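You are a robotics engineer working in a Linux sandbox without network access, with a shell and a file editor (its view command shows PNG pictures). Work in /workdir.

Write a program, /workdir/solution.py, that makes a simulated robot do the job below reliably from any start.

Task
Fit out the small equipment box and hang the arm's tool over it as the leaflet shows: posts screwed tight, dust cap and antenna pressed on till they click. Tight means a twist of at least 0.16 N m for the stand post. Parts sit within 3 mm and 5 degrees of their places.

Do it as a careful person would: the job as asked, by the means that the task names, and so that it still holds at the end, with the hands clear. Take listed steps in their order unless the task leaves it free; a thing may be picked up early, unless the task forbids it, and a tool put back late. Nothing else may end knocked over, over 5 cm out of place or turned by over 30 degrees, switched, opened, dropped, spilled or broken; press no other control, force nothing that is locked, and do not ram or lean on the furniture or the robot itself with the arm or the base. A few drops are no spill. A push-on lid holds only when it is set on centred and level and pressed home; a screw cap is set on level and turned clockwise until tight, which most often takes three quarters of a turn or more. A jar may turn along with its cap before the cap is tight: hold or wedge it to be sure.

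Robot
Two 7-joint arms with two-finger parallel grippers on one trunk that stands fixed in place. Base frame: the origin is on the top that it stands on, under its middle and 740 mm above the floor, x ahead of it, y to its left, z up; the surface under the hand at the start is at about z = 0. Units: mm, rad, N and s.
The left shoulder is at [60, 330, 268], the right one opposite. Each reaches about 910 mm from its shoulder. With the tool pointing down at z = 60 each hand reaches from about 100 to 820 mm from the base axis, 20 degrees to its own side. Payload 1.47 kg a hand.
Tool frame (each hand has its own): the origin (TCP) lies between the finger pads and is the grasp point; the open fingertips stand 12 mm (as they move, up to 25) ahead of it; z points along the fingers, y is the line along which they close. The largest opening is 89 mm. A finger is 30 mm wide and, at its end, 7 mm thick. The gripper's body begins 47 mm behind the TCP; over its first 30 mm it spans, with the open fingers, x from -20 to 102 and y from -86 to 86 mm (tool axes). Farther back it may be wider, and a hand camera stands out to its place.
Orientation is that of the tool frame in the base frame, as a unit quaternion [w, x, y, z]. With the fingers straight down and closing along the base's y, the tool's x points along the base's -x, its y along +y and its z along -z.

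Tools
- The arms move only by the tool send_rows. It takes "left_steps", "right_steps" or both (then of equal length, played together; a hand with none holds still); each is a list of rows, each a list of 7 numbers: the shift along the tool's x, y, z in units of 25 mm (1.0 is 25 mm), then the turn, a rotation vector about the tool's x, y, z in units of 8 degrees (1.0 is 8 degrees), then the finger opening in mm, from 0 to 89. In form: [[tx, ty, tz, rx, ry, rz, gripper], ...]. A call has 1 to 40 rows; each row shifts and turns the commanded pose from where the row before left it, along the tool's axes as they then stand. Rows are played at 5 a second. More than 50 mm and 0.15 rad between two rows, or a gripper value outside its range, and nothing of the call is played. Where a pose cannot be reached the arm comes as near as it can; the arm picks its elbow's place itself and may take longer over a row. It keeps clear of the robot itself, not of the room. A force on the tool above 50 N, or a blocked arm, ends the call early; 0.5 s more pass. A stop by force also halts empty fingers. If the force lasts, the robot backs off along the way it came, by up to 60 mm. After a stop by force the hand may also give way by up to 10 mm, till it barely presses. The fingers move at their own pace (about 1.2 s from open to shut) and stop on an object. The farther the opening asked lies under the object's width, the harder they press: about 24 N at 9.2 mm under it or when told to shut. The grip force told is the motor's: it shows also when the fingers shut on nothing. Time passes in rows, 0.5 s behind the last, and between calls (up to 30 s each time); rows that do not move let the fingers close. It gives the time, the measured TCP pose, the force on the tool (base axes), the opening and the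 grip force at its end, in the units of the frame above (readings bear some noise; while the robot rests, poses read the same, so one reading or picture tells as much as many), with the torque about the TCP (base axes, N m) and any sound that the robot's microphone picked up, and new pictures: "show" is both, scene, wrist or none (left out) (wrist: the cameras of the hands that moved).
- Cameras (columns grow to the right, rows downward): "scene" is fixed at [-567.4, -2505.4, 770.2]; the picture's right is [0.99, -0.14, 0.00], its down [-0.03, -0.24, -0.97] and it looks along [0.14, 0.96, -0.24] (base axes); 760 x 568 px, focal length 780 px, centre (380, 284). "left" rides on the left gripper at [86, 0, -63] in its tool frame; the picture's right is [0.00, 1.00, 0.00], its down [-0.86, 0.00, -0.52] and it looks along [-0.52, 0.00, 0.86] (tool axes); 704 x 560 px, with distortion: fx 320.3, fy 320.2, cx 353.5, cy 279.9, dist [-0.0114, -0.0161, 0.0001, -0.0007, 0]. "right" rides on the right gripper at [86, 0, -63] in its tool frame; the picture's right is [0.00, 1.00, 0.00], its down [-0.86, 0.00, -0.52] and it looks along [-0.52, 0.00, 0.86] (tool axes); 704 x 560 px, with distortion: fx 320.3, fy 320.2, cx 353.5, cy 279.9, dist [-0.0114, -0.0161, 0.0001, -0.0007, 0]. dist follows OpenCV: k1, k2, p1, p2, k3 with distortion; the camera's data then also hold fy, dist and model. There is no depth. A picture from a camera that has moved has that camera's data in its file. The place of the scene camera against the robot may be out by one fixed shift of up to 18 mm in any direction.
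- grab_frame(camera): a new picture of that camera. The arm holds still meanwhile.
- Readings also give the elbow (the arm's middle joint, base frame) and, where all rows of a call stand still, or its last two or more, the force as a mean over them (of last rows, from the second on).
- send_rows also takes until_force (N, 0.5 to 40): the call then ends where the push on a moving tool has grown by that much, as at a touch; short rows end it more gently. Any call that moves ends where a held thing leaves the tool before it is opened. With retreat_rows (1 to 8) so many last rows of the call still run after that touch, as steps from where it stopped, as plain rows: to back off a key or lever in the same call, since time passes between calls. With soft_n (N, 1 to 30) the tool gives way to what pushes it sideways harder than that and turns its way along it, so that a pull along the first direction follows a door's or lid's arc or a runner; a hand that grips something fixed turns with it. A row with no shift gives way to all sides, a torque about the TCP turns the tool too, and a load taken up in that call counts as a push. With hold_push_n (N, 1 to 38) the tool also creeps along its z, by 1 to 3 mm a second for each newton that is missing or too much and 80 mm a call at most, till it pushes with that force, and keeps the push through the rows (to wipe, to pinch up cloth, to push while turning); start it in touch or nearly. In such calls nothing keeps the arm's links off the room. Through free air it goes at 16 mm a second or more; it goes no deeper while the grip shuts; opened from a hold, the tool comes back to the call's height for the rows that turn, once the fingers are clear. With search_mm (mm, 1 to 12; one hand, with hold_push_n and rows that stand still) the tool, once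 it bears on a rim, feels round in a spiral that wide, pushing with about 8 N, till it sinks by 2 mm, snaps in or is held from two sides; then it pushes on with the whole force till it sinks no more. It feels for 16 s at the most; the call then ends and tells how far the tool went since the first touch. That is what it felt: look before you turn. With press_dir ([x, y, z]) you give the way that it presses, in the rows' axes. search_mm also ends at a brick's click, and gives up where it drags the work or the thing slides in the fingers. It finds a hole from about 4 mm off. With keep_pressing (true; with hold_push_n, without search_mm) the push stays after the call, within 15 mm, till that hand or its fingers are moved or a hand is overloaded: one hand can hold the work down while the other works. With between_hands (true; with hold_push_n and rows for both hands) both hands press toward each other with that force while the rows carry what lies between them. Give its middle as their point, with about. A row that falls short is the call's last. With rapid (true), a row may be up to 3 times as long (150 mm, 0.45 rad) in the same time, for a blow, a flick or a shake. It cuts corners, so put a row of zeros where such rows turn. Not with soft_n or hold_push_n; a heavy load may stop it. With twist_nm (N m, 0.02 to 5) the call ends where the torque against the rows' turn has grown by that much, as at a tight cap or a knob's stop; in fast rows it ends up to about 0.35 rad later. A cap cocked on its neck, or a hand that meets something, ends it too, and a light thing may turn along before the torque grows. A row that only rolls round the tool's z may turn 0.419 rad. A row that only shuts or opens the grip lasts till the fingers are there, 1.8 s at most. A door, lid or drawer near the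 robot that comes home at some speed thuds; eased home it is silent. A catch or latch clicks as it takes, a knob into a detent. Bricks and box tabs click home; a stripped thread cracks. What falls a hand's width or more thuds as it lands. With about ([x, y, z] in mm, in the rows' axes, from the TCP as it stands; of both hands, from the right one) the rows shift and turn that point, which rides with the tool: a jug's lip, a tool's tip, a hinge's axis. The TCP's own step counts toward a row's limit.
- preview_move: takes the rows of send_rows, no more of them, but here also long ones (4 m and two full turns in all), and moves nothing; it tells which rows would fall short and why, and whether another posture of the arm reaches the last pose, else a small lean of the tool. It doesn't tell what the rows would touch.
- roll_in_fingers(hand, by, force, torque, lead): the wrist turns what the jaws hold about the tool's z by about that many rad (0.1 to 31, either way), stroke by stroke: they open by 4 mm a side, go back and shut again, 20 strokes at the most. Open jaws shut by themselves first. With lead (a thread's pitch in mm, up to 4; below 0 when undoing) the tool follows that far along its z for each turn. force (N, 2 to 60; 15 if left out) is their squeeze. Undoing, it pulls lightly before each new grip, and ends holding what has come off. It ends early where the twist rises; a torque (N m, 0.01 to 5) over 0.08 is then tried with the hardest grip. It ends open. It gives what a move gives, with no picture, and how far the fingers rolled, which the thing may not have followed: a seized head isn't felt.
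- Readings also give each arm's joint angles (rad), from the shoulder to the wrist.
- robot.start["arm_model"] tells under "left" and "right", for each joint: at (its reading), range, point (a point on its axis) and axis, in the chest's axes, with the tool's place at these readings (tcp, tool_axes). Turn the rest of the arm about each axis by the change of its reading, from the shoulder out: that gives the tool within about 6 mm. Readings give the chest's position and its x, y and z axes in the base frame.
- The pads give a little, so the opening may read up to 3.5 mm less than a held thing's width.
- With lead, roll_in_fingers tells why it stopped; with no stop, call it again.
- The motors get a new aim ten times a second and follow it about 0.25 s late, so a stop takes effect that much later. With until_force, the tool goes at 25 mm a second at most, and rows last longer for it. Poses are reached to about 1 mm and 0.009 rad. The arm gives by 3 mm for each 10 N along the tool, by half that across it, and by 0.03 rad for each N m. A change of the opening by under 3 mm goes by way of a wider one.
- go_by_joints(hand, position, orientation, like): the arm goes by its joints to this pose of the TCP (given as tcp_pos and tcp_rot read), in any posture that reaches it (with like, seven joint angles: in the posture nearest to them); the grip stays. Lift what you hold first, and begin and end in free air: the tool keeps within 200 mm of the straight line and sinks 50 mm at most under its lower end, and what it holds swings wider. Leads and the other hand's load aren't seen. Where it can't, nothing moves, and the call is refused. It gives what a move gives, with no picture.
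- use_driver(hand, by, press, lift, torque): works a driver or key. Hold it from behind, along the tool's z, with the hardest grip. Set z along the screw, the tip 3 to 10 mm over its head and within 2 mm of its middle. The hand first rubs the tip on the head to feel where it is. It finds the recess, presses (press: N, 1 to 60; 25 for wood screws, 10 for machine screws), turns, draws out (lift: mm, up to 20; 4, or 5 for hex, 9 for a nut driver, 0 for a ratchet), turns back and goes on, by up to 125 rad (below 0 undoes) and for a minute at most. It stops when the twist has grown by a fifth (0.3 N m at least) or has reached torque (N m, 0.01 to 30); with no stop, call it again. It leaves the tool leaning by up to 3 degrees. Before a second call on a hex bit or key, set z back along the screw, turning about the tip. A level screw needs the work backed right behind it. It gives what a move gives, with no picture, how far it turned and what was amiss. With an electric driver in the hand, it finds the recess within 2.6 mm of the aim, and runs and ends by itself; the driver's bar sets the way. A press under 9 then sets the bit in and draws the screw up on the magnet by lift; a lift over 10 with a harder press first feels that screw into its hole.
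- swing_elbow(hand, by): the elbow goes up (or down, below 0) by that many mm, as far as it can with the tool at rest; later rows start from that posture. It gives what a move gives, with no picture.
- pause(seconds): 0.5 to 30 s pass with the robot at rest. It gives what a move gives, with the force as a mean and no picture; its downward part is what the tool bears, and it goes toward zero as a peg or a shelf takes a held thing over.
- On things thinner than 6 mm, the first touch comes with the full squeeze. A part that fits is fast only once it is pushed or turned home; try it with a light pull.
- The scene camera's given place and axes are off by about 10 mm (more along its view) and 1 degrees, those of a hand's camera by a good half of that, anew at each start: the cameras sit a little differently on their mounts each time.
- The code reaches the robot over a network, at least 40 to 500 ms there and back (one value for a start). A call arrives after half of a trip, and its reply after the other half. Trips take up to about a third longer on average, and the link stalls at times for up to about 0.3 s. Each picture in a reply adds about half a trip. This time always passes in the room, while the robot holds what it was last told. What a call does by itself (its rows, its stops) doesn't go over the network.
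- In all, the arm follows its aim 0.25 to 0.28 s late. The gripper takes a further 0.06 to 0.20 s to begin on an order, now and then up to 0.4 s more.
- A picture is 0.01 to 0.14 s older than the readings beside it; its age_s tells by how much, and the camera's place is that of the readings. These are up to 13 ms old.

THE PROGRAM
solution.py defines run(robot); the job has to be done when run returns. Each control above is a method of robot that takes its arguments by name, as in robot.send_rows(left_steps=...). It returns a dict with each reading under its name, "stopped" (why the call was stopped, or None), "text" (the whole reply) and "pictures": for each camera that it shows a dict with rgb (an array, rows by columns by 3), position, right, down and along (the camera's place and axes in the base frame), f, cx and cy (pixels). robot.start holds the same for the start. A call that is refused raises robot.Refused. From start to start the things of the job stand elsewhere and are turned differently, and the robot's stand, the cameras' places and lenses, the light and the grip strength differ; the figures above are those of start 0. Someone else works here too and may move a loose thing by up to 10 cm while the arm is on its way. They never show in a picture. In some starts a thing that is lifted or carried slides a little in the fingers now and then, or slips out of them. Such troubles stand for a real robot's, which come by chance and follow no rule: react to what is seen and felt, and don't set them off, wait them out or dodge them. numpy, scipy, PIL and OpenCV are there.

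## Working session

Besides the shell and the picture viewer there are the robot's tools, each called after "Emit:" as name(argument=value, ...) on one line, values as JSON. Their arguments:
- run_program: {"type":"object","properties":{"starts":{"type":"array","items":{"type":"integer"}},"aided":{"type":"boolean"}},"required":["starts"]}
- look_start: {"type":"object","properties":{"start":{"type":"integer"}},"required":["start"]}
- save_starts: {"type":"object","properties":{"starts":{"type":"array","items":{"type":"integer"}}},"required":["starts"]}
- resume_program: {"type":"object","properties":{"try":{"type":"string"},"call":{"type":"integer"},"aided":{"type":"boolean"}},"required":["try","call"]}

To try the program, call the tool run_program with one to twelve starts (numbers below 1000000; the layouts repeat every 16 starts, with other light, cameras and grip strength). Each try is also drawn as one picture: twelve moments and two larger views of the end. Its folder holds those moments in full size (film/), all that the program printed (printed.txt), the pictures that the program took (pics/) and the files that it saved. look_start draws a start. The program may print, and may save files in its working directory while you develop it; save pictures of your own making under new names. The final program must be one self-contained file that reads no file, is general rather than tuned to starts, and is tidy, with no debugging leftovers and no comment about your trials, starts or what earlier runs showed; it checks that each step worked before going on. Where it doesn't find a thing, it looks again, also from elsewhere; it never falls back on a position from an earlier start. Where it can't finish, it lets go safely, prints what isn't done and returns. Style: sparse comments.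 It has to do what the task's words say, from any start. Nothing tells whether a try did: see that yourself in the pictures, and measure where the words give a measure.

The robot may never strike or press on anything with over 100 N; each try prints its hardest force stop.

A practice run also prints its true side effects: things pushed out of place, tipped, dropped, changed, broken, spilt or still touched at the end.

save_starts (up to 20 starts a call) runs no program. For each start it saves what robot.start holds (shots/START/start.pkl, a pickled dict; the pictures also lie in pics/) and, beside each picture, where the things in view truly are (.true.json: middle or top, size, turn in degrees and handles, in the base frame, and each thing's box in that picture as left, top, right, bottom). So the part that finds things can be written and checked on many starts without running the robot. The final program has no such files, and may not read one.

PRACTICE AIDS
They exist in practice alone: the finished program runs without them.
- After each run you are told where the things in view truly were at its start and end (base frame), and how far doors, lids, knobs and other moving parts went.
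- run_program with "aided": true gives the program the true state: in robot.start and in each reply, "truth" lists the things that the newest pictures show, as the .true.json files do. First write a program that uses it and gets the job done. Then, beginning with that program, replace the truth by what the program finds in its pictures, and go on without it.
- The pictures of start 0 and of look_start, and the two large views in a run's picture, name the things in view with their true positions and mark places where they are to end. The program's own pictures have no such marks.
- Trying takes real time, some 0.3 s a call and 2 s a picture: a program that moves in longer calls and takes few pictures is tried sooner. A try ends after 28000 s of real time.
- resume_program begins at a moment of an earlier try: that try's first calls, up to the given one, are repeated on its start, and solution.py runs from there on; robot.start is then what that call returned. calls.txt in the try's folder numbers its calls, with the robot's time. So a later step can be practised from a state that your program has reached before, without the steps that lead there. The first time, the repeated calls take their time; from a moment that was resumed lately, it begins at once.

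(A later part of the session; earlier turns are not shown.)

Emit:
run_program(starts=[64,65,66,67,68,69,71,72,74,75,77,79], aided=true)

```text
start 64: the program ran to its end; ended at 1260 s after 642 calls; force stops 0; side effects: none; picture: runs/030_start64/film.png
truly, at the start (base frame, mm): small round nest middle [206.0, 51.0, 27.0], turned -157.0 degrees; small oblong nest middle [196.0, -168.0, 27.0], turned -98.0 degrees; red lock pin middle [260.0, -417.0, 8.0], turned 78.0 degrees; red lock pin middle [193.0, -300.0, 8.0], turned 92.0 degrees; tool bridge middle [364.0, 141.0, 6.0], turned -9.0 degrees; gripper tool middle [121.0, 198.0, 65.0], turned 66.0 degrees; yellow dust cap middle [552.0, 174.0, 10.0], turned 166.0 degrees; stub antenna middle [403.0, -354.0, 77.0], turned -98.0 degrees; stand post middle [458.0, -322.0, 88.0], turned -98.0 degrees; stand post middle [447.0, -401.0, 88.0], turned -98.0 degrees; peg block middle [403.0, -354.0, 19.0], turned -98.0 degrees; small equipment box middle [360.0, -90.0, 50.0], turned -90.0 degrees; transit cradle middle [340.0, 270.0, 53.0], turned -90.0 degrees; tool stand leaflet middle [621.0, -88.0, 133.0], turned -87.0 degrees
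truly, at the end (base frame, mm): small round nest middle [310.0, 7.0, 97.0], turned 157.0 degrees; small oblong nest middle [310.0, -178.0, 97.0], turned -90.0 degrees; red lock pin middle [396.0, -135.0, 195.0], turned -176.0 degrees; red lock pin middle [395.0, -44.0, 195.0], turned -53.0 degrees; tool bridge middle [396.0, -90.0, 181.0], turned 90.0 degrees; gripper tool middle [396.0, -89.0, 158.0], turned 90.0 degrees; stub antenna middle [430.0, -223.0, 127.0], turned -105.0 degrees; stand post middle [396.0, -5.0, 132.0], turned -47.0 degrees; stand post middle [396.0, -175.0, 132.0], turned -121.0 degrees; peg block middle [403.0, -354.0, 19.0], turned -98.0 degrees; transit cradle middle [340.0, 270.0, 53.0], turned -90.0 degrees
Stopped: skipped some.
Not fitted: cap.

start 65: the program ran to its end; ended at 339 s after 145 calls; force stops 0; side effects: none; picture: runs/030_start65/film.png
truly, at the start (base frame, mm): small round nest middle [148.0, -176.0, 27.0], turned 56.0 degrees; small oblong nest middle [363.0, -519.0, 27.0], turned 55.0 degrees; red lock pin middle [195.0, -249.0, 8.0], turned 88.0 degrees; red lock pin middle [494.0, -355.0, 8.0], turned 18.0 degrees; tool bridge middle [345.0, 152.0, 6.0], turned -2.0 degrees; gripper tool middle [73.0, 141.0, 65.0], turned -110.0 degrees; yellow dust cap middle [203.0, 232.0, 10.0], turned -68.0 degrees; stub antenna middle [290.0, -369.0, 77.0], turned -101.0 degrees; stand post middle [347.0, -339.0, 88.0], turned -101.0 degrees; stand post middle [332.0, -418.0, 88.0], turned -101.0 degrees; peg block middle [290.0, -369.0, 19.0], turned -101.0 degrees; small equipment box middle [360.0, -90.0, 50.0], turned -90.0 degrees; transit cradle middle [340.0, 270.0, 53.0], turned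 -90.0 degrees; tool stand leaflet middle [609.0, -52.0, 133.0], turned -97.0 degrees
truly, at the end (base frame, mm): small round nest middle [148.0, -176.0, 27.0], turned 56.0 degrees; small oblong nest middle [363.0, -519.0, 27.0], turned 55.0 degrees; red lock pin middle [195.0, -249.0, 8.0], turned 88.0 degrees; red lock pin middle [494.0, -355.0, 8.0], turned 18.0 degrees; tool bridge middle [345.0, 152.0, 6.0], turned -2.0 degrees; gripper tool middle [73.0, 141.0, 65.0], turned -110.0 degrees; yellow dust cap middle [203.0, 232.0, 10.0], turned -68.0 degrees; stub antenna middle [290.0, -369.0, 77.0], turned -101.0 degrees; stand post middle [347.0, -339.0, 88.0], turned -101.0 degrees; stand post middle [332.0, -418.0, 88.0], turned -101.0 degrees; peg block middle [290.0, -369.0, 19.0], turned -101.0 degrees; transit cradle middle [340.0, 270.0, 53.0], turned -90.0 degrees
Stopped: the box is nowhere to be seen.
Not fitted: post, post, round nest, oblong nest, antenna, cap, bridge, tool, pin, pin.

start 66: the program ran to its end; ended at 1039 s after 510 calls; force stops 0; side effects: none; picture: runs/030_start66/film.png
truly, at the start (base frame, mm): small round nest middle [506.0, 354.0, 27.0], turned -13.0 degrees; small oblong nest middle [209.0, 37.0, 27.0], turned -53.0 degrees; red lock pin middle [270.0, -239.0, 8.0], turned -159.0 degrees; red lock pin middle [385.0, -338.0, 8.0], turned -32.0 degrees; tool bridge middle [404.0, 268.0, 6.0], turned -4.0 degrees; gripper tool middle [95.0, 214.0, 65.0], turned -41.0 degrees; yellow dust cap middle [131.0, 100.0, 10.0], turned 44.0 degrees; stub antenna middle [431.0, -210.0, 77.0], turned -89.0 degrees; stand post middle [480.0, -169.0, 88.0], turned -89.0 degrees; stand post middle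 [481.0, -249.0, 88.0], turned -89.0 degrees; small equipment box middle [360.0, 60.0, 50.0], turned -90.0 degrees; peg block middle [431.0, -210.0, 19.0], turned -89.0 degrees; transit cradle middle [340.0, 420.0, 53.0], turned -90.0 degrees; tool stand leaflet middle [638.0, 44.0, 133.0], turned -90.0 degrees
truly, at the end (base frame, mm): small round nest middle [311.0, 158.0, 97.0], turned -58.0 degrees; small oblong nest middle [310.0, -29.0, 97.0], turned -90.0 degrees; red lock pin middle [395.0, 104.0, 195.0], turned -32.0 degrees; red lock pin middle [396.0, 15.0, 195.0], turned 180.0 degrees; tool bridge middle [396.0, 59.0, 181.0], turned -90.0 degrees; gripper tool middle [395.0, 59.0, 158.0], turned 90.0 degrees; yellow dust cap middle [302.0, 68.0, 98.0], turned 61.0 degrees; stub antenna middle [430.0, -73.0, 127.0], turned -26.0 degrees; stand post middle [396.0, -25.0, 132.0], turned -110.0 degrees; stand post middle [396.0, 145.0, 132.0], turned -34.0 degrees; transit cradle middle [340.0, 420.0, 53.0], turned -90.0 degrees
The box is fitted out and the tool hangs over it.

start 67: the program ran to its end; ended at 806 s after 351 calls; force stops 1, the hardest at 50 N; side effects: none; picture: runs/030_start67/film.png
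truly, at the start (base frame, mm): small round nest middle [511.0, 203.0, 27.0], turned 33.0 degrees; small oblong nest middle [206.0, -189.0, 27.0], turned 145.0 degrees; red lock pin middle [472.0, -307.0, 8.0], turned -134.0 degrees; red lock pin middle [539.0, -367.0, 8.0], turned -138.0 degrees; tool bridge middle [332.0, 134.0, 6.0], turned -11.0 degrees; gripper tool middle [143.0, 188.0, 65.0], turned -103.0 degrees; yellow dust cap middle [119.0, -91.0, 10.0], turned 98.0 degrees; stub antenna middle [301.0, -390.0, 77.0], turned -85.0 degrees; stand post middle [347.0, -345.0, 88.0], turned -85.0 degrees; stand post middle [355.0, -425.0, 88.0], turned -85.0 degrees; peg block middle [301.0, -390.0, 19.0], turned -85.0 degrees; small equipment box middle [360.0, -90.0, 50.0], turned -90.0 degrees; tool stand leaflet middle [618.0, -85.0, 133.0], turned -87.0 degrees; transit cradle middle [340.0, 270.0, 53.0], turned -90.0 degrees
truly, at the end (base frame, mm): small round nest middle [310.0, 8.0, 97.0], turned 3.0 degrees; small oblong nest middle [310.0, -178.0, 97.0], turned 90.0 degrees; red lock pin middle [472.0, -307.0, 8.0], turned -134.0 degrees; red lock pin middle [539.0, -367.0, 8.0], turned -138.0 degrees; tool bridge middle [332.0, 134.0, 6.0], turned -11.0 degrees; gripper tool middle [143.0, 188.0, 65.0], turned -103.0 degrees; yellow dust cap middle [302.0, -82.0, 98.0], turned -42.0 degrees; stub antenna middle [430.0, -223.0, 127.0], turned -49.0 degrees; stand post middle [365.0, -267.0, 57.0], turned -72.0 degrees; stand post middle [396.0, -5.0, 132.0], turned -10.0 degrees; peg block middle [301.0, -390.0, 19.0], turned -85.0 degrees; transit cradle middle [340.0, 270.0, 53.0], turned -90.0 degrees
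Stopped: no posts.
Not fitted: post, bridge, tool, pin, pin.

start 68: the program ran to its end; ended at 898 s after 450 calls; force stops 0; side effects: none; picture: runs/030_start68/film.png
truly, at the start (base frame, mm): small round nest middle [210.0, 74.0, 27.0], turned 19.0 degrees; small oblong nest middle [168.0, -191.0, 27.0], turned 93.0 degrees; red lock pin middle [220.0, -121.0, 8.0], turned -107.0 degrees; tool bridge middle [399.0, 345.0, 6.0], turned 1.0 degrees; gripper tool middle [89.0, 465.0, 65.0], turned 6.0 degrees; yellow dust cap middle [169.0, 167.0, 10.0], turned 120.0 degrees; stub antenna middle [377.0, -214.0, 77.0], turned -113.0 degrees; stand post middle [438.0, -196.0, 88.0], turned -113.0 degrees; stand post middle [408.0, -270.0, 88.0], turned -113.0 degrees; peg block middle [377.0, -214.0, 19.0], turned -113.0 degrees; small equipment box middle [360.0, 110.0, 50.0], turned -90.0 degrees; tool stand leaflet middle [629.0, 92.0, 133.0], turned -91.0 degrees; transit cradle middle [340.0, 470.0, 53.0], turned -90.0 degrees
truly, at the end (base frame, mm): small oblong nest middle [310.0, 22.0, 97.0], turned 90.0 degrees; red lock pin middle [218.0, -155.0, 8.0], turned -69.0 degrees; red lock pin middle [87.0, 93.0, 8.0], turned -137.0 degrees; tool bridge middle [399.0, 345.0, 6.0], turned 1.0 degrees; gripper tool middle [89.0, 465.0, 65.0], turned 6.0 degrees; yellow dust cap middle [302.0, 118.0, 98.0], turned 175.0 degrees; stub antenna middle [430.0, -23.0, 127.0], turned -26.0 degrees; stand post middle [396.0, 195.0, 132.0], turned -65.0 degrees; stand post middle [513.0, -11.0, 13.0], turned 170.0 degrees; transit cradle middle [340.0, 470.0, 53.0], turned -90.0 degrees
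Stopped: no posts.
Not fitted: post, bridge, tool, pin, pin.

start 69: the program ran to its end; ended at 501 s after 248 calls; force stops 0; side effects: none; picture: runs/030_start69/film.png
truly, at the start (base frame, mm): small round nest middle [161.0, 97.0, 27.0], turned 148.0 degrees; small oblong nest middle [156.0, -51.0, 27.0], turned 33.0 degrees; red lock pin middle [216.0, -171.0, 8.0], turned -177.0 degrees; tool bridge middle [312.0, 313.0, 6.0], turned -1.0 degrees; gripper tool middle [197.0, 481.0, 65.0], turned 132.0 degrees; yellow dust cap middle [211.0, 190.0, 10.0], turned -92.0 degrees; stub antenna middle [340.0, -185.0, 77.0], turned -60.0 degrees; stand post middle [364.0, -125.0, 88.0], turned -60.0 degrees; stand post middle [404.0, -195.0, 88.0], turned -60.0 degrees; transit cradle middle [340.0, 470.0, 53.0], turned -90.0 degrees; peg block middle [340.0, -185.0, 19.0], turned -60.0 degrees; small equipment box middle [360.0, 110.0, 50.0], turned -90.0 degrees; tool stand leaflet middle [613.0, 61.0, 133.0], turned -90.0 degrees
truly, at the end (base frame, mm): small round nest middle [311.0, 208.0, 97.0], turned 129.0 degrees; small oblong nest middle [310.0, 22.0, 97.0], turned 90.0 degrees; red lock pin middle [216.0, -171.0, 8.0], turned -177.0 degrees; red lock pin middle [122.0, -164.0, 8.0], turned 25.0 degrees; gripper tool middle [197.0, 481.0, 65.0], turned 132.0 degrees; yellow dust cap middle [302.0, 118.0, 98.0], turned -2.0 degrees; stub antenna middle [430.0, -23.0, 127.0], turned -45.0 degrees; stand post middle [396.0, 195.0, 132.0], turned -10.0 degrees; stand post middle [503.0, -118.0, 13.0], turned 3.0 degrees; transit cradle middle [340.0, 470.0, 53.0], turned -90.0 degrees
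Stopped: no posts.
Not fitted: post, bridge, tool, pin, pin.

start 71: the program ran to its end; ended at 992 s after 519 calls; force stops 0; side effects: none; picture: runs/030_start71/film.png
truly, at the start (base frame, mm): small round nest middle [202.0, 131.0, 27.0], turned -56.0 degrees; small oblong nest middle [204.0, -211.0, 27.0], turned 41.0 degrees; red lock pin middle [412.0, -369.0, 8.0], turned -138.0 degrees; red lock pin middle [161.0, -25.0, 8.0], turned -14.0 degrees; tool bridge middle [391.0, 253.0, 6.0], turned 1.0 degrees; gripper tool middle [204.0, 426.0, 65.0], turned -106.0 degrees; yellow dust cap middle [102.0, 229.0, 10.0], turned 122.0 degrees; stub antenna middle [392.0, -246.0, 77.0], turned -96.0 degrees; stand post middle [446.0, -212.0, 88.0], turned -96.0 degrees; stand post middle [437.0, -291.0, 88.0], turned -96.0 degrees; transit cradle middle [340.0, 370.0, 53.0], turned -90.0 degrees; small equipment box middle [360.0, 10.0, 50.0], turned -90.0 degrees; peg block middle [392.0, -246.0, 19.0], turned -96.0 degrees; tool stand leaflet middle [604.0, -43.0, 133.0], turned -84.0 degrees
truly, at the end (base frame, mm): small round nest middle [310.0, 109.0, 97.0], turned -11.0 degrees; small oblong nest middle [344.0, -231.0, 48.0], turned 142.0 degrees; red lock pin middle [397.0, 54.0, 195.0], turned -151.0 degrees; red lock pin middle [396.0, -36.0, 195.0], turned -140.0 degrees; tool bridge middle [396.0, 9.0, 181.0], turned -90.0 degrees; gripper tool middle [397.0, 9.0, 158.0], turned -90.0 degrees; yellow dust cap middle [302.0, 18.0, 98.0], turned 169.0 degrees; stub antenna middle [438.0, -183.0, 7.0], turned -103.0 degrees; stand post middle [396.0, -75.0, 132.0], turned -79.0 degrees; stand post middle [396.0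, 95.0, 132.0], turned -49.0 degrees; transit cradle middle [340.0, 370.0, 53.0], turned -90.0 degrees
Stopped: skipped some.
Not fitted: oblong nest, antenna.

start 72: the program ran to its end; ended at 1250 s after 592 calls; force stops 0; side effects: none; picture: runs/030_start72/film.png
truly, at the start (base frame, mm): small round nest middle [173.0, -138.0, 27.0], turned 132.0 degrees; small oblong nest middle [190.0, -371.0, 27.0], turned 60.0 degrees; red lock pin middle [35.0, -111.0, 8.0], turned -66.0 degrees; red lock pin middle [491.0, -209.0, 8.0], turned 121.0 degrees; tool bridge middle [348.0, 251.0, 6.0], turned -2.0 degrees; gripper tool middle [217.0, 420.0, 65.0], turned -101.0 degrees; yellow dust cap middle [132.0, 100.0, 10.0], turned -84.0 degrees; stub antenna middle [361.0, -235.0, 77.0], turned -80.0 degrees; stand post middle [404.0, -187.0, 88.0], turned -80.0 degrees; stand post middle [417.0, -266.0, 88.0], turned -80.0 degrees; tool stand leaflet middle [613.0, 105.0, 133.0], turned -95.0 degrees; small equipment box middle [360.0, 10.0, 50.0], turned -90.0 degrees; transit cradle middle [340.0, 370.0, 53.0], turned -90.0 degrees; peg block middle [361.0, -235.0, 19.0], turned -80.0 degrees
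truly, at the end (base frame, mm): small round nest middle [127.0, -257.0, 25.0], turned 68.0 degrees; small oblong nest middle [310.0, -78.0, 97.0], turned -90.0 degrees; red lock pin middle [397.0, -34.0, 195.0], turned 172.0 degrees; red lock pin middle [397.0, 55.0, 195.0], turned -126.0 degrees; tool bridge middle [396.0, 11.0, 181.0], turned -90.0 degrees; gripper tool middle [396.0, 10.0, 158.0], turned 90.0 degrees; yellow dust cap middle [302.0, 18.0, 98.0], turned -49.0 degrees; stub antenna middle [430.0, -123.0, 127.0], turned -60.0 degrees; stand post middle [396.0, 95.0, 132.0], turned -50.0 degrees; stand post middle [396.0, -75.0, 132.0], turned -65.0 degrees; transit cradle middle [340.0, 370.0, 53.0], turned -90.0 degrees
Stopped: skipped some.
Not fitted: round nest.

start 74: the program ran to its end; ended at 725 s after 335 calls; force stops 0; side effects: none; picture: runs/030_start74/film.png
truly, at the start (base frame, mm): small round nest middle [151.0, 29.0, 27.0], turned 139.0 degrees; small oblong nest middle [188.0, -257.0, 27.0], turned 32.0 degrees; red lock pin middle [444.0, -365.0, 8.0], turned -171.0 degrees; red lock pin middle [496.0, -42.0, 8.0], turned -39.0 degrees; tool bridge middle [376.0, 210.0, 6.0], turned 1.0 degrees; gripper tool middle [208.0, 259.0, 65.0], turned 74.0 degrees; yellow dust cap middle [499.0, 408.0, 10.0], turned 110.0 degrees; stub antenna middle [376.0, -241.0, 77.0], turned -83.0 degrees; stand post middle [421.0, -196.0, 88.0], turned -83.0 degrees; stand post middle [431.0, -275.0, 88.0], turned -83.0 degrees; peg block middle [376.0, -241.0, 19.0], turned -83.0 degrees; small equipment box middle [360.0, 10.0, 50.0], turned -90.0 degrees; tool stand leaflet middle [634.0, 10.0, 133.0],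 turned -90.0 degrees; transit cradle middle [340.0, 370.0, 53.0], turned -90.0 degrees
truly, at the end (base frame, mm): small round nest middle [310.0, 109.0, 97.0], turned 152.0 degrees; small oblong nest middle [310.0, -78.0, 97.0], turned 90.0 degrees; red lock pin middle [444.0, -365.0, 8.0], turned -171.0 degrees; tool bridge middle [376.0, 210.0, 6.0], turned 1.0 degrees; gripper tool middle [208.0, 259.0, 65.0], turned 74.0 degrees; yellow dust cap middle [302.0, 18.0, 98.0], turned 89.0 degrees; stub antenna middle [410.0, -184.0, 77.0], turned -67.0 degrees; stand post middle [520.0, -279.0, 13.0], turned 100.0 degrees; transit cradle middle [340.0, 370.0, 53.0], turned -90.0 degrees
Stopped: no posts.
Not fitted: post, post, antenna, bridge, tool, pin, pin.

start 75: the program ran to its end; ended at 720 s after 329 calls; force stops 0; side effects: ts pin1 on the floor; picture: runs/030_start75/film.png
truly, at the start (base frame, mm): small round nest middle [126.0, 18.0, 27.0], turned -109.0 degrees; small oblong nest middle [44.0, -197.0, 27.0], turned -107.0 degrees; red lock pin middle [139.0, -68.0, 8.0], turned 78.0 degrees; red lock pin middle [135.0, -116.0, 8.0], turned -69.0 degrees; tool bridge middle [397.0, 273.0, 6.0], turned 90.0 degrees; gripper tool middle [185.0, 329.0, 65.0], turned -90.0 degrees; yellow dust cap middle [124.0, 151.0, 10.0], turned -134.0 degrees; stub antenna middle [298.0, -287.0, 77.0], turned -87.0 degrees; stand post middle [346.0, -244.0, 88.0], turned -87.0 degrees; stand post middle [350.0, -324.0, 88.0], turned -87.0 degrees; transit cradle middle [290.0, 320.0, 53.0], turned -90.0 degrees; tool stand leaflet middle [547.0, -97.0, 133.0], turned -94.0 degrees; small equipment box middle [310.0, -40.0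, 50.0], turned -90.0 degrees; peg block middle [298.0, -287.0, 19.0], turned -87.0 degrees
truly, at the end (base frame, mm): small round nest middle [260.0, 58.0, 97.0], turned -101.0 degrees; small oblong nest middle [260.0, -128.0, 97.0], turned 90.0 degrees; red lock pin middle [54.0, -15.0, 8.0], turned 76.0 degrees; tool bridge middle [397.0, 273.0, 6.0], turned 90.0 degrees; gripper tool middle [185.0, 329.0, 65.0], turned -90.0 degrees; yellow dust cap middle [252.0, -32.0, 98.0], turned 16.0 degrees; stub antenna middle [380.0, -173.0, 127.0], turned -83.0 degrees; stand post middle [346.0, 45.0, 132.0], turned -70.0 degrees; stand post middle [431.0, -294.0, 42.0], turned -97.0 degrees; transit cradle middle [290.0, 320.0, 53.0], turned -90.0 degrees
Stopped: no posts.
Not fitted: post, bridge, tool, pin, pin.

start 77: the program ran to its end; ended at 1314 s after 698 calls; force stops 0; side effects: none; picture: runs/030_start77/film.png
truly, at the start (base frame, mm): small round nest middle [554.0, 251.0, 27.0], turned -52.0 degrees; small oblong nest middle [74.0, 80.0, 27.0], turned 97.0 degrees; red lock pin middle [292.0, 211.0, 8.0], turned -90.0 degrees; red lock pin middle [372.0, -139.0, 8.0], turned 37.0 degrees; tool bridge middle [266.0, 310.0, 6.0], turned -144.0 degrees; gripper tool middle [477.0, 445.0, 65.0], turned -134.0 degrees; yellow dust cap middle [532.0, 338.0, 10.0], turned -169.0 degrees; stub antenna middle [177.0, -50.0, 77.0], turned -146.0 degrees; stand post middle [238.0, -69.0, 88.0], turned -146.0 degrees; stand post middle [172.0, -114.0, 88.0], turned -146.0 degrees; tool stand leaflet middle [608.0, -1.0, 133.0], turned -138.0 degrees; small equipment box middle [403.0, 106.0, 50.0], turned -135.0 degrees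; transit cradle middle [643.0, 375.0, 53.0], turned -135.0 degrees; peg block middle [177.0, -50.0, 19.0], turned -146.0 degrees
truly, at the end (base frame, mm): small round nest middle [437.0, 210.0, 97.0], turned 98.0 degrees; small oblong nest middle [306.0, 79.0, 97.0], turned -135.0 degrees; red lock pin middle [397.0, 48.0, 195.0], turned 13.0 degrees; red lock pin middle [461.0, 112.0, 195.0], turned -24.0 degrees; tool bridge middle [429.0, 81.0, 181.0], turned -135.0 degrees; gripper tool middle [429.0, 80.0, 158.0], turned -135.0 degrees; yellow dust cap middle [368.0, 153.0, 98.0], turned -171.0 degrees; stub antenna middle [359.0, -37.0, 127.0], turned -141.0 degrees; stand post middle [489.0, 141.0, 132.0], turned -94.0 degrees; stand post middle [368.0, 21.0, 132.0], turned -139.0 degrees
The box is fitted out and the tool hangs over it.

start 79: the program ran to its end; ended at 697 s after 322 calls; force stops 0; side effects: ts pin0 on the floor; picture: runs/030_start79/film.png
truly, at the start (base frame, mm): small round nest middle [439.0, 417.0, 27.0], turned 5.0 degrees; small oblong nest middle [211.0, 43.0, 27.0], turned -123.0 degrees; red lock pin middle [502.0, 101.0, 8.0], turned 1.0 degrees; red lock pin middle [227.0, -74.0, 8.0], turned -122.0 degrees; tool bridge middle [329.0, 283.0, 6.0], turned -8.0 degrees; gripper tool middle [252.0, 467.0, 65.0], turned -87.0 degrees; yellow dust cap middle [130.0, 90.0, 10.0], turned 137.0 degrees; stub antenna middle [249.0, -214.0, 77.0], turned -66.0 degrees; stand post middle [278.0, -157.0, 88.0], turned -66.0 degrees; stand post middle [311.0, -230.0, 88.0], turned -66.0 degrees; tool stand leaflet middle [634.0, 60.0, 133.0], turned -90.0 degrees; transit cradle middle [340.0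, 420.0, 53.0], turned -90.0 degrees; small equipment box middle [360.0, 60.0, 50.0], turned -90.0 degrees
truly, at the end (base frame, mm): small round nest middle [310.0, 158.0, 97.0], turned -56.0 degrees; small oblong nest middle [310.0, -28.0, 97.0], turned -90.0 degrees; red lock pin middle [227.0, -74.0, 8.0], turned -122.0 degrees; tool bridge middle [329.0, 283.0, 6.0], turned -8.0 degrees; gripper tool middle [252.0, 467.0, 65.0], turned -87.0 degrees; yellow dust cap middle [302.0, 68.0, 98.0], turned 164.0 degrees; stub antenna middle [430.0, -73.0, 127.0], turned -58.0 degrees; stand post middle [598.0, -452.0, 13.0], turned -54.0 degrees; stand post middle [396.0, 145.0, 132.0], turned -26.0 degrees; transit cradle middle [340.0, 420.0, 53.0], turned -90.0 degrees
Stopped: no posts.
Not fitted: post, bridge, tool, pin, pin.
```

```bash
cd /workdir; for g in runs/030*/log.txt; do echo "== $(basename $(dirname $g))"; grep "INJECT\|SKIP\|GIVEUP\|TROUBLE\|^! locate\|^+ carry\|CRASH\|END\|force" $g | awk '/INJECT/{p=1} /^\+ carry/{ if(!p) next } {print}' | grep -v "slipped out" | sed 's/ cost / /; s/ cpu [0-9]*//; s/^. //; s/TROUBLE //; s/  */ /g' | cut -c1-150 | awk '/^INJECT/{name=$2; print; next} /^carry/{ if($2!=name) next } {print}' > /tmp/l_$(basename $(dirname $g)).txt; wc -l < /tmp/l_$(basename $(dirname $g)).txt; done; cat /tmp/l_030_start6[4-9].txt
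```

```text
== 030_start64
46
== 030_start65
39
== 030_start66
22
== 030_start67
22
== 030_start68
31
== 030_start69
12
== 030_start71
31
== 030_start72
27
== 030_start74
35
== 030_start75
23
== 030_start77
38
== 030_start79
20
INJECT post at (449 -402.2 215.4)
locate post [0.03, 0.09, 0.06, 0.49] (462.1 -420 40.6) y78 l105 true(-0.2 0.2 -0.6) tilt105 2s
carry post (457.6 -322.4 26) y-98 l0 right tilt 0 w26 0.0+0.1+0.0 #75
INJECT post at (456.6 -322.3 225.4)
locate post [0.54] (457.4 -321.9 26) y-98 l0 peg block true(0.6 -0.1 0.5) 0s
carry post (457.4 -321.9 26) y-98 l0 right tilt 0 w26 0.0+0.1+0.0 #99
carry post (462.1 -420 40.6) y78 l105 right tilt 90 w26 3.3+0.5+2.1 VIA (340 -540 0) y0 l0 #122
carry post (338.8 -540.2 0) y0 l0 right tilt 0 w26 0.0+0.3+0.2 #145
Changed the round nest lies differently
INJECT oblong nest at (239.8 -153.9 131.4)
locate oblong nest [0.03, 0.69] (167.3 -129.1 0) y99 l0 true(0.7 0.1 0) y-81 4s
carry oblong nest (167.3 -129.1 0) y99 l0 left tilt 0 w77 3.0+1.0+0.4 #235
INJECT cap at (520.8 111.4 249.8)
locate cap [0.16, 0.54] (463.7 32.1 0) y0 l0 true(1.3 -1.1 0) tilt180 1s
carry cap (463.7 32.1 0) y0 l0 left tilt 0 w25 3.6+6.5+0.5 #312
Trouble the cap is not where it was
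locate cap [0.23, 0.52] (465 29.6 0) y0 l0 true(0 1.4 0) tilt180 1s
carry cap (465 29.6 0) y0 l0 right tilt 15 w25 9.1+4.7+0.5 #329
Trouble the cap is not where it was
locate cap [0.23, 0.55] (464.9 29.5 0) y0 l0 true(0.1 1.5 0) tilt180 1s
carry cap (464.9 29.5 0) y0 l0 right tilt 15 w25 9.1+4.8+0.5 #346
Trouble the cap is not where it was
locate cap [0.23, 0.54] (464.4 29.5 0) y0 l0 true(0.6 1.5 0) tilt180 2s
carry cap (464.4 29.5 0) y0 l0 right tilt 15 w25 9.1+5.4+0.5 #363
Trouble the cap is not where it was
locate cap [0.23, 0.55] (464.7 29.4 0) y0 l0 true(0.3 1.6 0) tilt180 1s
carry cap (464.7 29.4 0) y0 l0 right tilt 15 w25 9.1+5.1+0.5 #380
Trouble the cap is not where it was
locate cap [0.24, 0.53] (464.4 29.6 0) y0 l0 true(0.6 1.4 0) tilt180 2s
carry cap (464.4 29.6 0) y0 l0 right tilt 15 w25 9.1+5.4+0.5 #397
Changed the cap lies differently
carry cap (469.5 28.7 0) y0 l0 right tilt 15 w25 6.5+3.1+0.5 #402
Trouble the cap is not where it was
locate cap [0.26, 0.54] (464.7 29.5 0) y0 l0 true(0.3 1.5 0) tilt180 1s
Hopeless the cap could not be fitted
SKIP cap the cap could not be fitted
INJECT bridge at (324.1 145.9 203.7)
locate bridge [0.13, 0.86] (362.3 142.5 0) y169 l0 true(0.7 -0.5 0) y-11 1s
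carry bridge (362.3 142.5 0) y169 l0 right tilt 0 w56 1.0+3.2+0.1 #448
locate tool [0.17, 0.57] (119.4 198.3 8.8) y67 l82 true(1 -0.3 0.5) y67 tilt82 6s
INJECT tool at (338 101 257.7)
locate tool [0.2, 0.26, 0.16, 0.12, 0.58] (325.9 112.2 4.4) y-103 l16 true(0.9 0.6 0) y77 tilt16 39s
carry tool (325.9 112.2 4.4) y-103 l16 right tilt 0 w43 0.0+0.7+0.1 #523
locate pin [0.15, 0.62] (280.3 -322.5 8) y14 l90 true(0.8 0 0) tilt90 1s
Hopeless skipped some
END sim 1260s real 1798ss calls 642 pics 163
locate box [0.08] LOST 3s
locate leaflet [0.3] LOST 3s
locate peg block [0.13] LOST 2s
locate post [0.25] LOST 2s
locate post [0.25] LOST 2s
locate antenna [0.33] LOST 2s
locate tool [0.09] LOST 9s
locate round nest [0.0] LOST 2s
locate oblong nest [0.0] LOST 5s
locate pin [0.21] LOST 2s
locate pin [0.21] LOST 2s
locate box [0.07] LOST 3s
locate leaflet [0.09] LOST 3s
locate peg block [0.04] LOST 2s
locate post [0.14] LOST 2s
locate post [0.14] LOST 2s
locate antenna [0.36] (-98.9 570.8 0) y0 l0 2s
locate tool [0.12] LOST 9s
locate round nest [0.0] LOST 2s
locate oblong nest [0.06] LOST 4s
locate pin [0.44] (194.3 -250.3 8) y89 l90 2s
locate pin [0.4] (194.4 -250.2 8) y90 l90 1s
locate box [0.08] LOST 3s
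locate leaflet [0.34] (507.8 517.3 0) y0 l29 3s
locate peg block [0.13] LOST 2s
locate post [0.23] LOST 3s
locate post [0.23] LOST 2s
locate tool [0.06] LOST 9s
locate round nest [0.0] LOST 2s
locate oblong nest [0.05] LOST 6s
Hopeless the box is nowhere to be seen
GIVEUP box [([360.0, -90.0, 50.0], 0)]
GIVEUP peg block [([290.0, -369.0, 19.0], 0)]
GIVEUP post [([347.0, -339.0, 88.0], 0), ([332.0, -418.0, 88.0], 0)]
GIVEUP post [([347.0, -339.0, 88.0], 0), ([332.0, -418.0, 88.0], 0)]
GIVEUP tool [([73.0, 141.0, 65.0], 0)]
GIVEUP round nest [([148.0, -176.0, 27.0], 0)]
GIVEUP oblong nest [([363.0, -519.0, 27.0], 0)]
END sim 339s real 646ss calls 145 pics 42
INJECT post at (484.8 -250.3 273.2)
locate post [0.61] (480.8 -248.7 26) y-89 l0 peg block true(0.2 0.7 0.5) 0s
carry post (480.8 -248.7 26) y-89 l0 right tilt 0 w26 0.0+0.1+0.4 #74
carry post (480.1 -169.6 26) y-89 l0 right tilt 0 w26 0.0+0.0+0.0 #98
Changed the post did not go in
Changed the post or its seat has shifted
locate post [0.01, 0.61] (395.4 -25.3 76.4) y-90 l0 box true(0.2 0.3 -1.9) 0s
carry post (395.4 -25.3 76.4) y-90 l0 right tilt 0 w26 0.0+0.1+0.0 #137
INJECT oblong nest at (202.5 31.6 127.3)
locate oblong nest [0.06, 0.69] (211.4 29 0) y125 l0 true(0.6 1 0) y-55 5s
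carry oblong nest (211.4 29 0) y125 l0 right tilt 0 w77 3.3+2.2+0.4 #216
Changed the antenna or its seat has shifted
Changed the antenna did not go in
Changed the antenna did not go in
Trouble the antenna does not go in
Trouble the antenna is not fast
locate antenna [0.65] (429.6 -73.9 77.8) y-105 l0 box true(0.4 0.8 -0.5) 0s
INJECT bridge at (470.7 262.3 241.1)
locate bridge [0.11, 0.83] (415.9 262.3 0) y14 l0 true(0.1 0.7 0) y14 1s
carry bridge (415.9 262.3 0) y14 l0 left tilt 0 w56 3.0+0.9+0.1 #392
Changed the bridge or its seat has shifted
END sim 1039s real 1528ss calls 510 pics 119
INJECT post at (359.9 -312.8 200.9)
locate post [0.03, 0.09, 0.31, 0.19, 0.15, 0.58] (256.9 -104.8 10.9) y9 l70 TRUE!(98.6 -105.1 25.2) tilt36 11s
Hopeless the post could not be fitted
SKIP post the post could not be fitted
locate junk post [0.02, 0.07, 0.48] (477.6 -114.6 5.9) y-2 l88 2s
Changed the junk post may have been moved
INJECT oblong nest at (208.1 -186.1 180.1)
locate oblong nest [0.05, 0.65] (224.3 -192.2 0) y161 l0 true(0.7 0.2 0) y161 5s
carry oblong nest (224.3 -192.2 0) y161 l0 left tilt 0 w45 0.0+5.3+0.2 #174
INJECT antenna at (349.8 -332.1 199.9)
locate junk post [0.08, 0.1, 0.37, 0.16, 0.15, 0.47] (546.5 -297.8 8.3) y-177 l89 10s
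locate antenna [0.19, 0.08, 0.44, 0.17, 0.6] (350.4 -327 26) y0 l0 peg block true(-0.4 -1 0.3) 3s
carry antenna (350.4 -327 26) y0 l0 right tilt 0 w10 0.0+1.8+0.1 #224
Changed the cap lies differently
INJECT cap at (228.7 -76.6 150.7)
locate cap [0.37, 0.75] (250.8 -117.8 19.8) y139 l179 true(-1 -0.2 0.2) tilt180 1s
locate pin [0.19, 0.16, 0.52] (308.2 -228.9 34) y91 l90 peg block TRUE!(164.3 -78.1 -26) tilt90 3s
carry cap (250.8 -117.8 19.8) y139 l179 right tilt 120 w25 15.0+12.0+2.7 VIA (310 -560 12.4) y90 l90 flip #279
#318 send r t751 (292.6 -558.9 29.2) F(0.1 0.8 1) w24.9 stops so far: 1, the hardest at 50 N stopped in row 4 (right hand): the force on the tool pass
carry cap (303.1 -558.7 12.4) y90 l90 right tilt 30 w25 4.5+1.3+0.6 #321
Hopeless no posts
END sim 805s real 1260ss calls 351 pics 81
INJECT post at (472.1 -95.3 298.3)
locate post [-0.01, 0.06, 0.05, 0.56] (243.8 226.6 17.4) y8 l80 TRUE!(260.6 -177.6 -14.7) tilt90 2s
carry post (438.4 -196.4 26) y-112 l0 right tilt 0 w26 0.0+0.1+0.7 #75
Hopeless the post could not be fitted
SKIP post the post could not be fitted
locate junk post [0.04, 0.07, 0.34, 0.09, 0.11, 0.56] (464.9 131.4 25.6) y-2 l87 12s
Changed the junk post may have been moved
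INJECT round nest at (211.4 77.1 118.9)
locate junk post [0.0, 0.04, 0.44, 0.14, 0.62] (316.4 272.5 44.8) y92 l92 peg block 4s
locate round nest [0.04, 0.66] (221.8 160.1 42.4) y125 l140 true(0 0.1 0.4) tilt140 2s
carry round nest (221.8 160.1 42.4) y125 l140 left tilt 150 w50 13.3+6.4+1.2 VIA (500 527 25) y0 l90 #149
carry round nest (495.9 525.9 25) y-1 l90 left tilt 30 w50 3.3+2.6+0.9 #174
INJECT oblong nest at (252.8 -124.1 153.4)
locate oblong nest [0.08, 0.68] (260.5 -133.2 0) y93 l0 true(-0.5 0.2 0) y93 4s
locate pin [0.6] (219 -159.1 8) y-68 l90 true(-0.4 -0.1 0) tilt90 1s
carry oblong nest (260.5 -133.2 0) y93 l0 left tilt 0 w45 1.0+0.1+0.2 #229
Changed the antenna or its seat has shifted
Changed the antenna did not go in
Changed the antenna did not go in
Trouble the antenna does not go in
locate antenna [0.05, 0.26, 0.72] (550.1 -358.5 11.5) y93 l94 true(0.3 -0.2 -1.2) tilt93 1s
Changed the antenna or its seat has shifted
INJECT cap at (240.8 148.2 150.3)
locate junk post [0.22, -0.0, 0.09, 0.38, 0.16, 0.12, 0.49] (459.5 176.8 38.2) y2 l94 11s
locate cap [0.28, 0.59] (253.2 120.7 12.5) y-175 l90 true(-0.3 0.3 0.5) tilt90 2s
carry cap (253.2 120.7 12.5) y-175 l90 right tilt 90 w20 5.0+1.9+0.7 VIA (200 30 12.4) y0 l90 #372
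locate pin [0.63] (217.4 -156.1 8) y-70 l90 true(0.1 0.9 0) tilt90 1s
Changed the pin may have been moved
carry cap (359.3 -370.2 12.4) y0 l90 right tilt 30 w25 4.5+1.6+0.8 #417
Hopeless no posts
END sim 898s real 1436ss calls 450 pics 107
INJECT post at (403.1 -194.3 186.7)
locate post [0.04, 0.03, 0.58] (248.2 137.8 16.1) y1 l89 TRUE!(146.5 118.7 114.9) 1s
Hopeless the post could not be fitted
SKIP post the post could not be fitted
locate junk post [0.01, 0.1, 0.4, 0.18, 0.39, 0.56] (455.3 92.5 29.9) y1 l92 10s
Changed the junk post may have been moved
locate junk post [0.04, 0.02, 0.46] (257.2 110.3 32.4) y-176 l95 2s
Changed the junk post may have been moved
locate junk post [0.06, 0.11, 0.49] (477.5 5.6 5.6) y-176 l84 2s
Changed the junk post may have been moved
Hopeless no posts
END sim 501s real 857ss calls 248 pics 64
```

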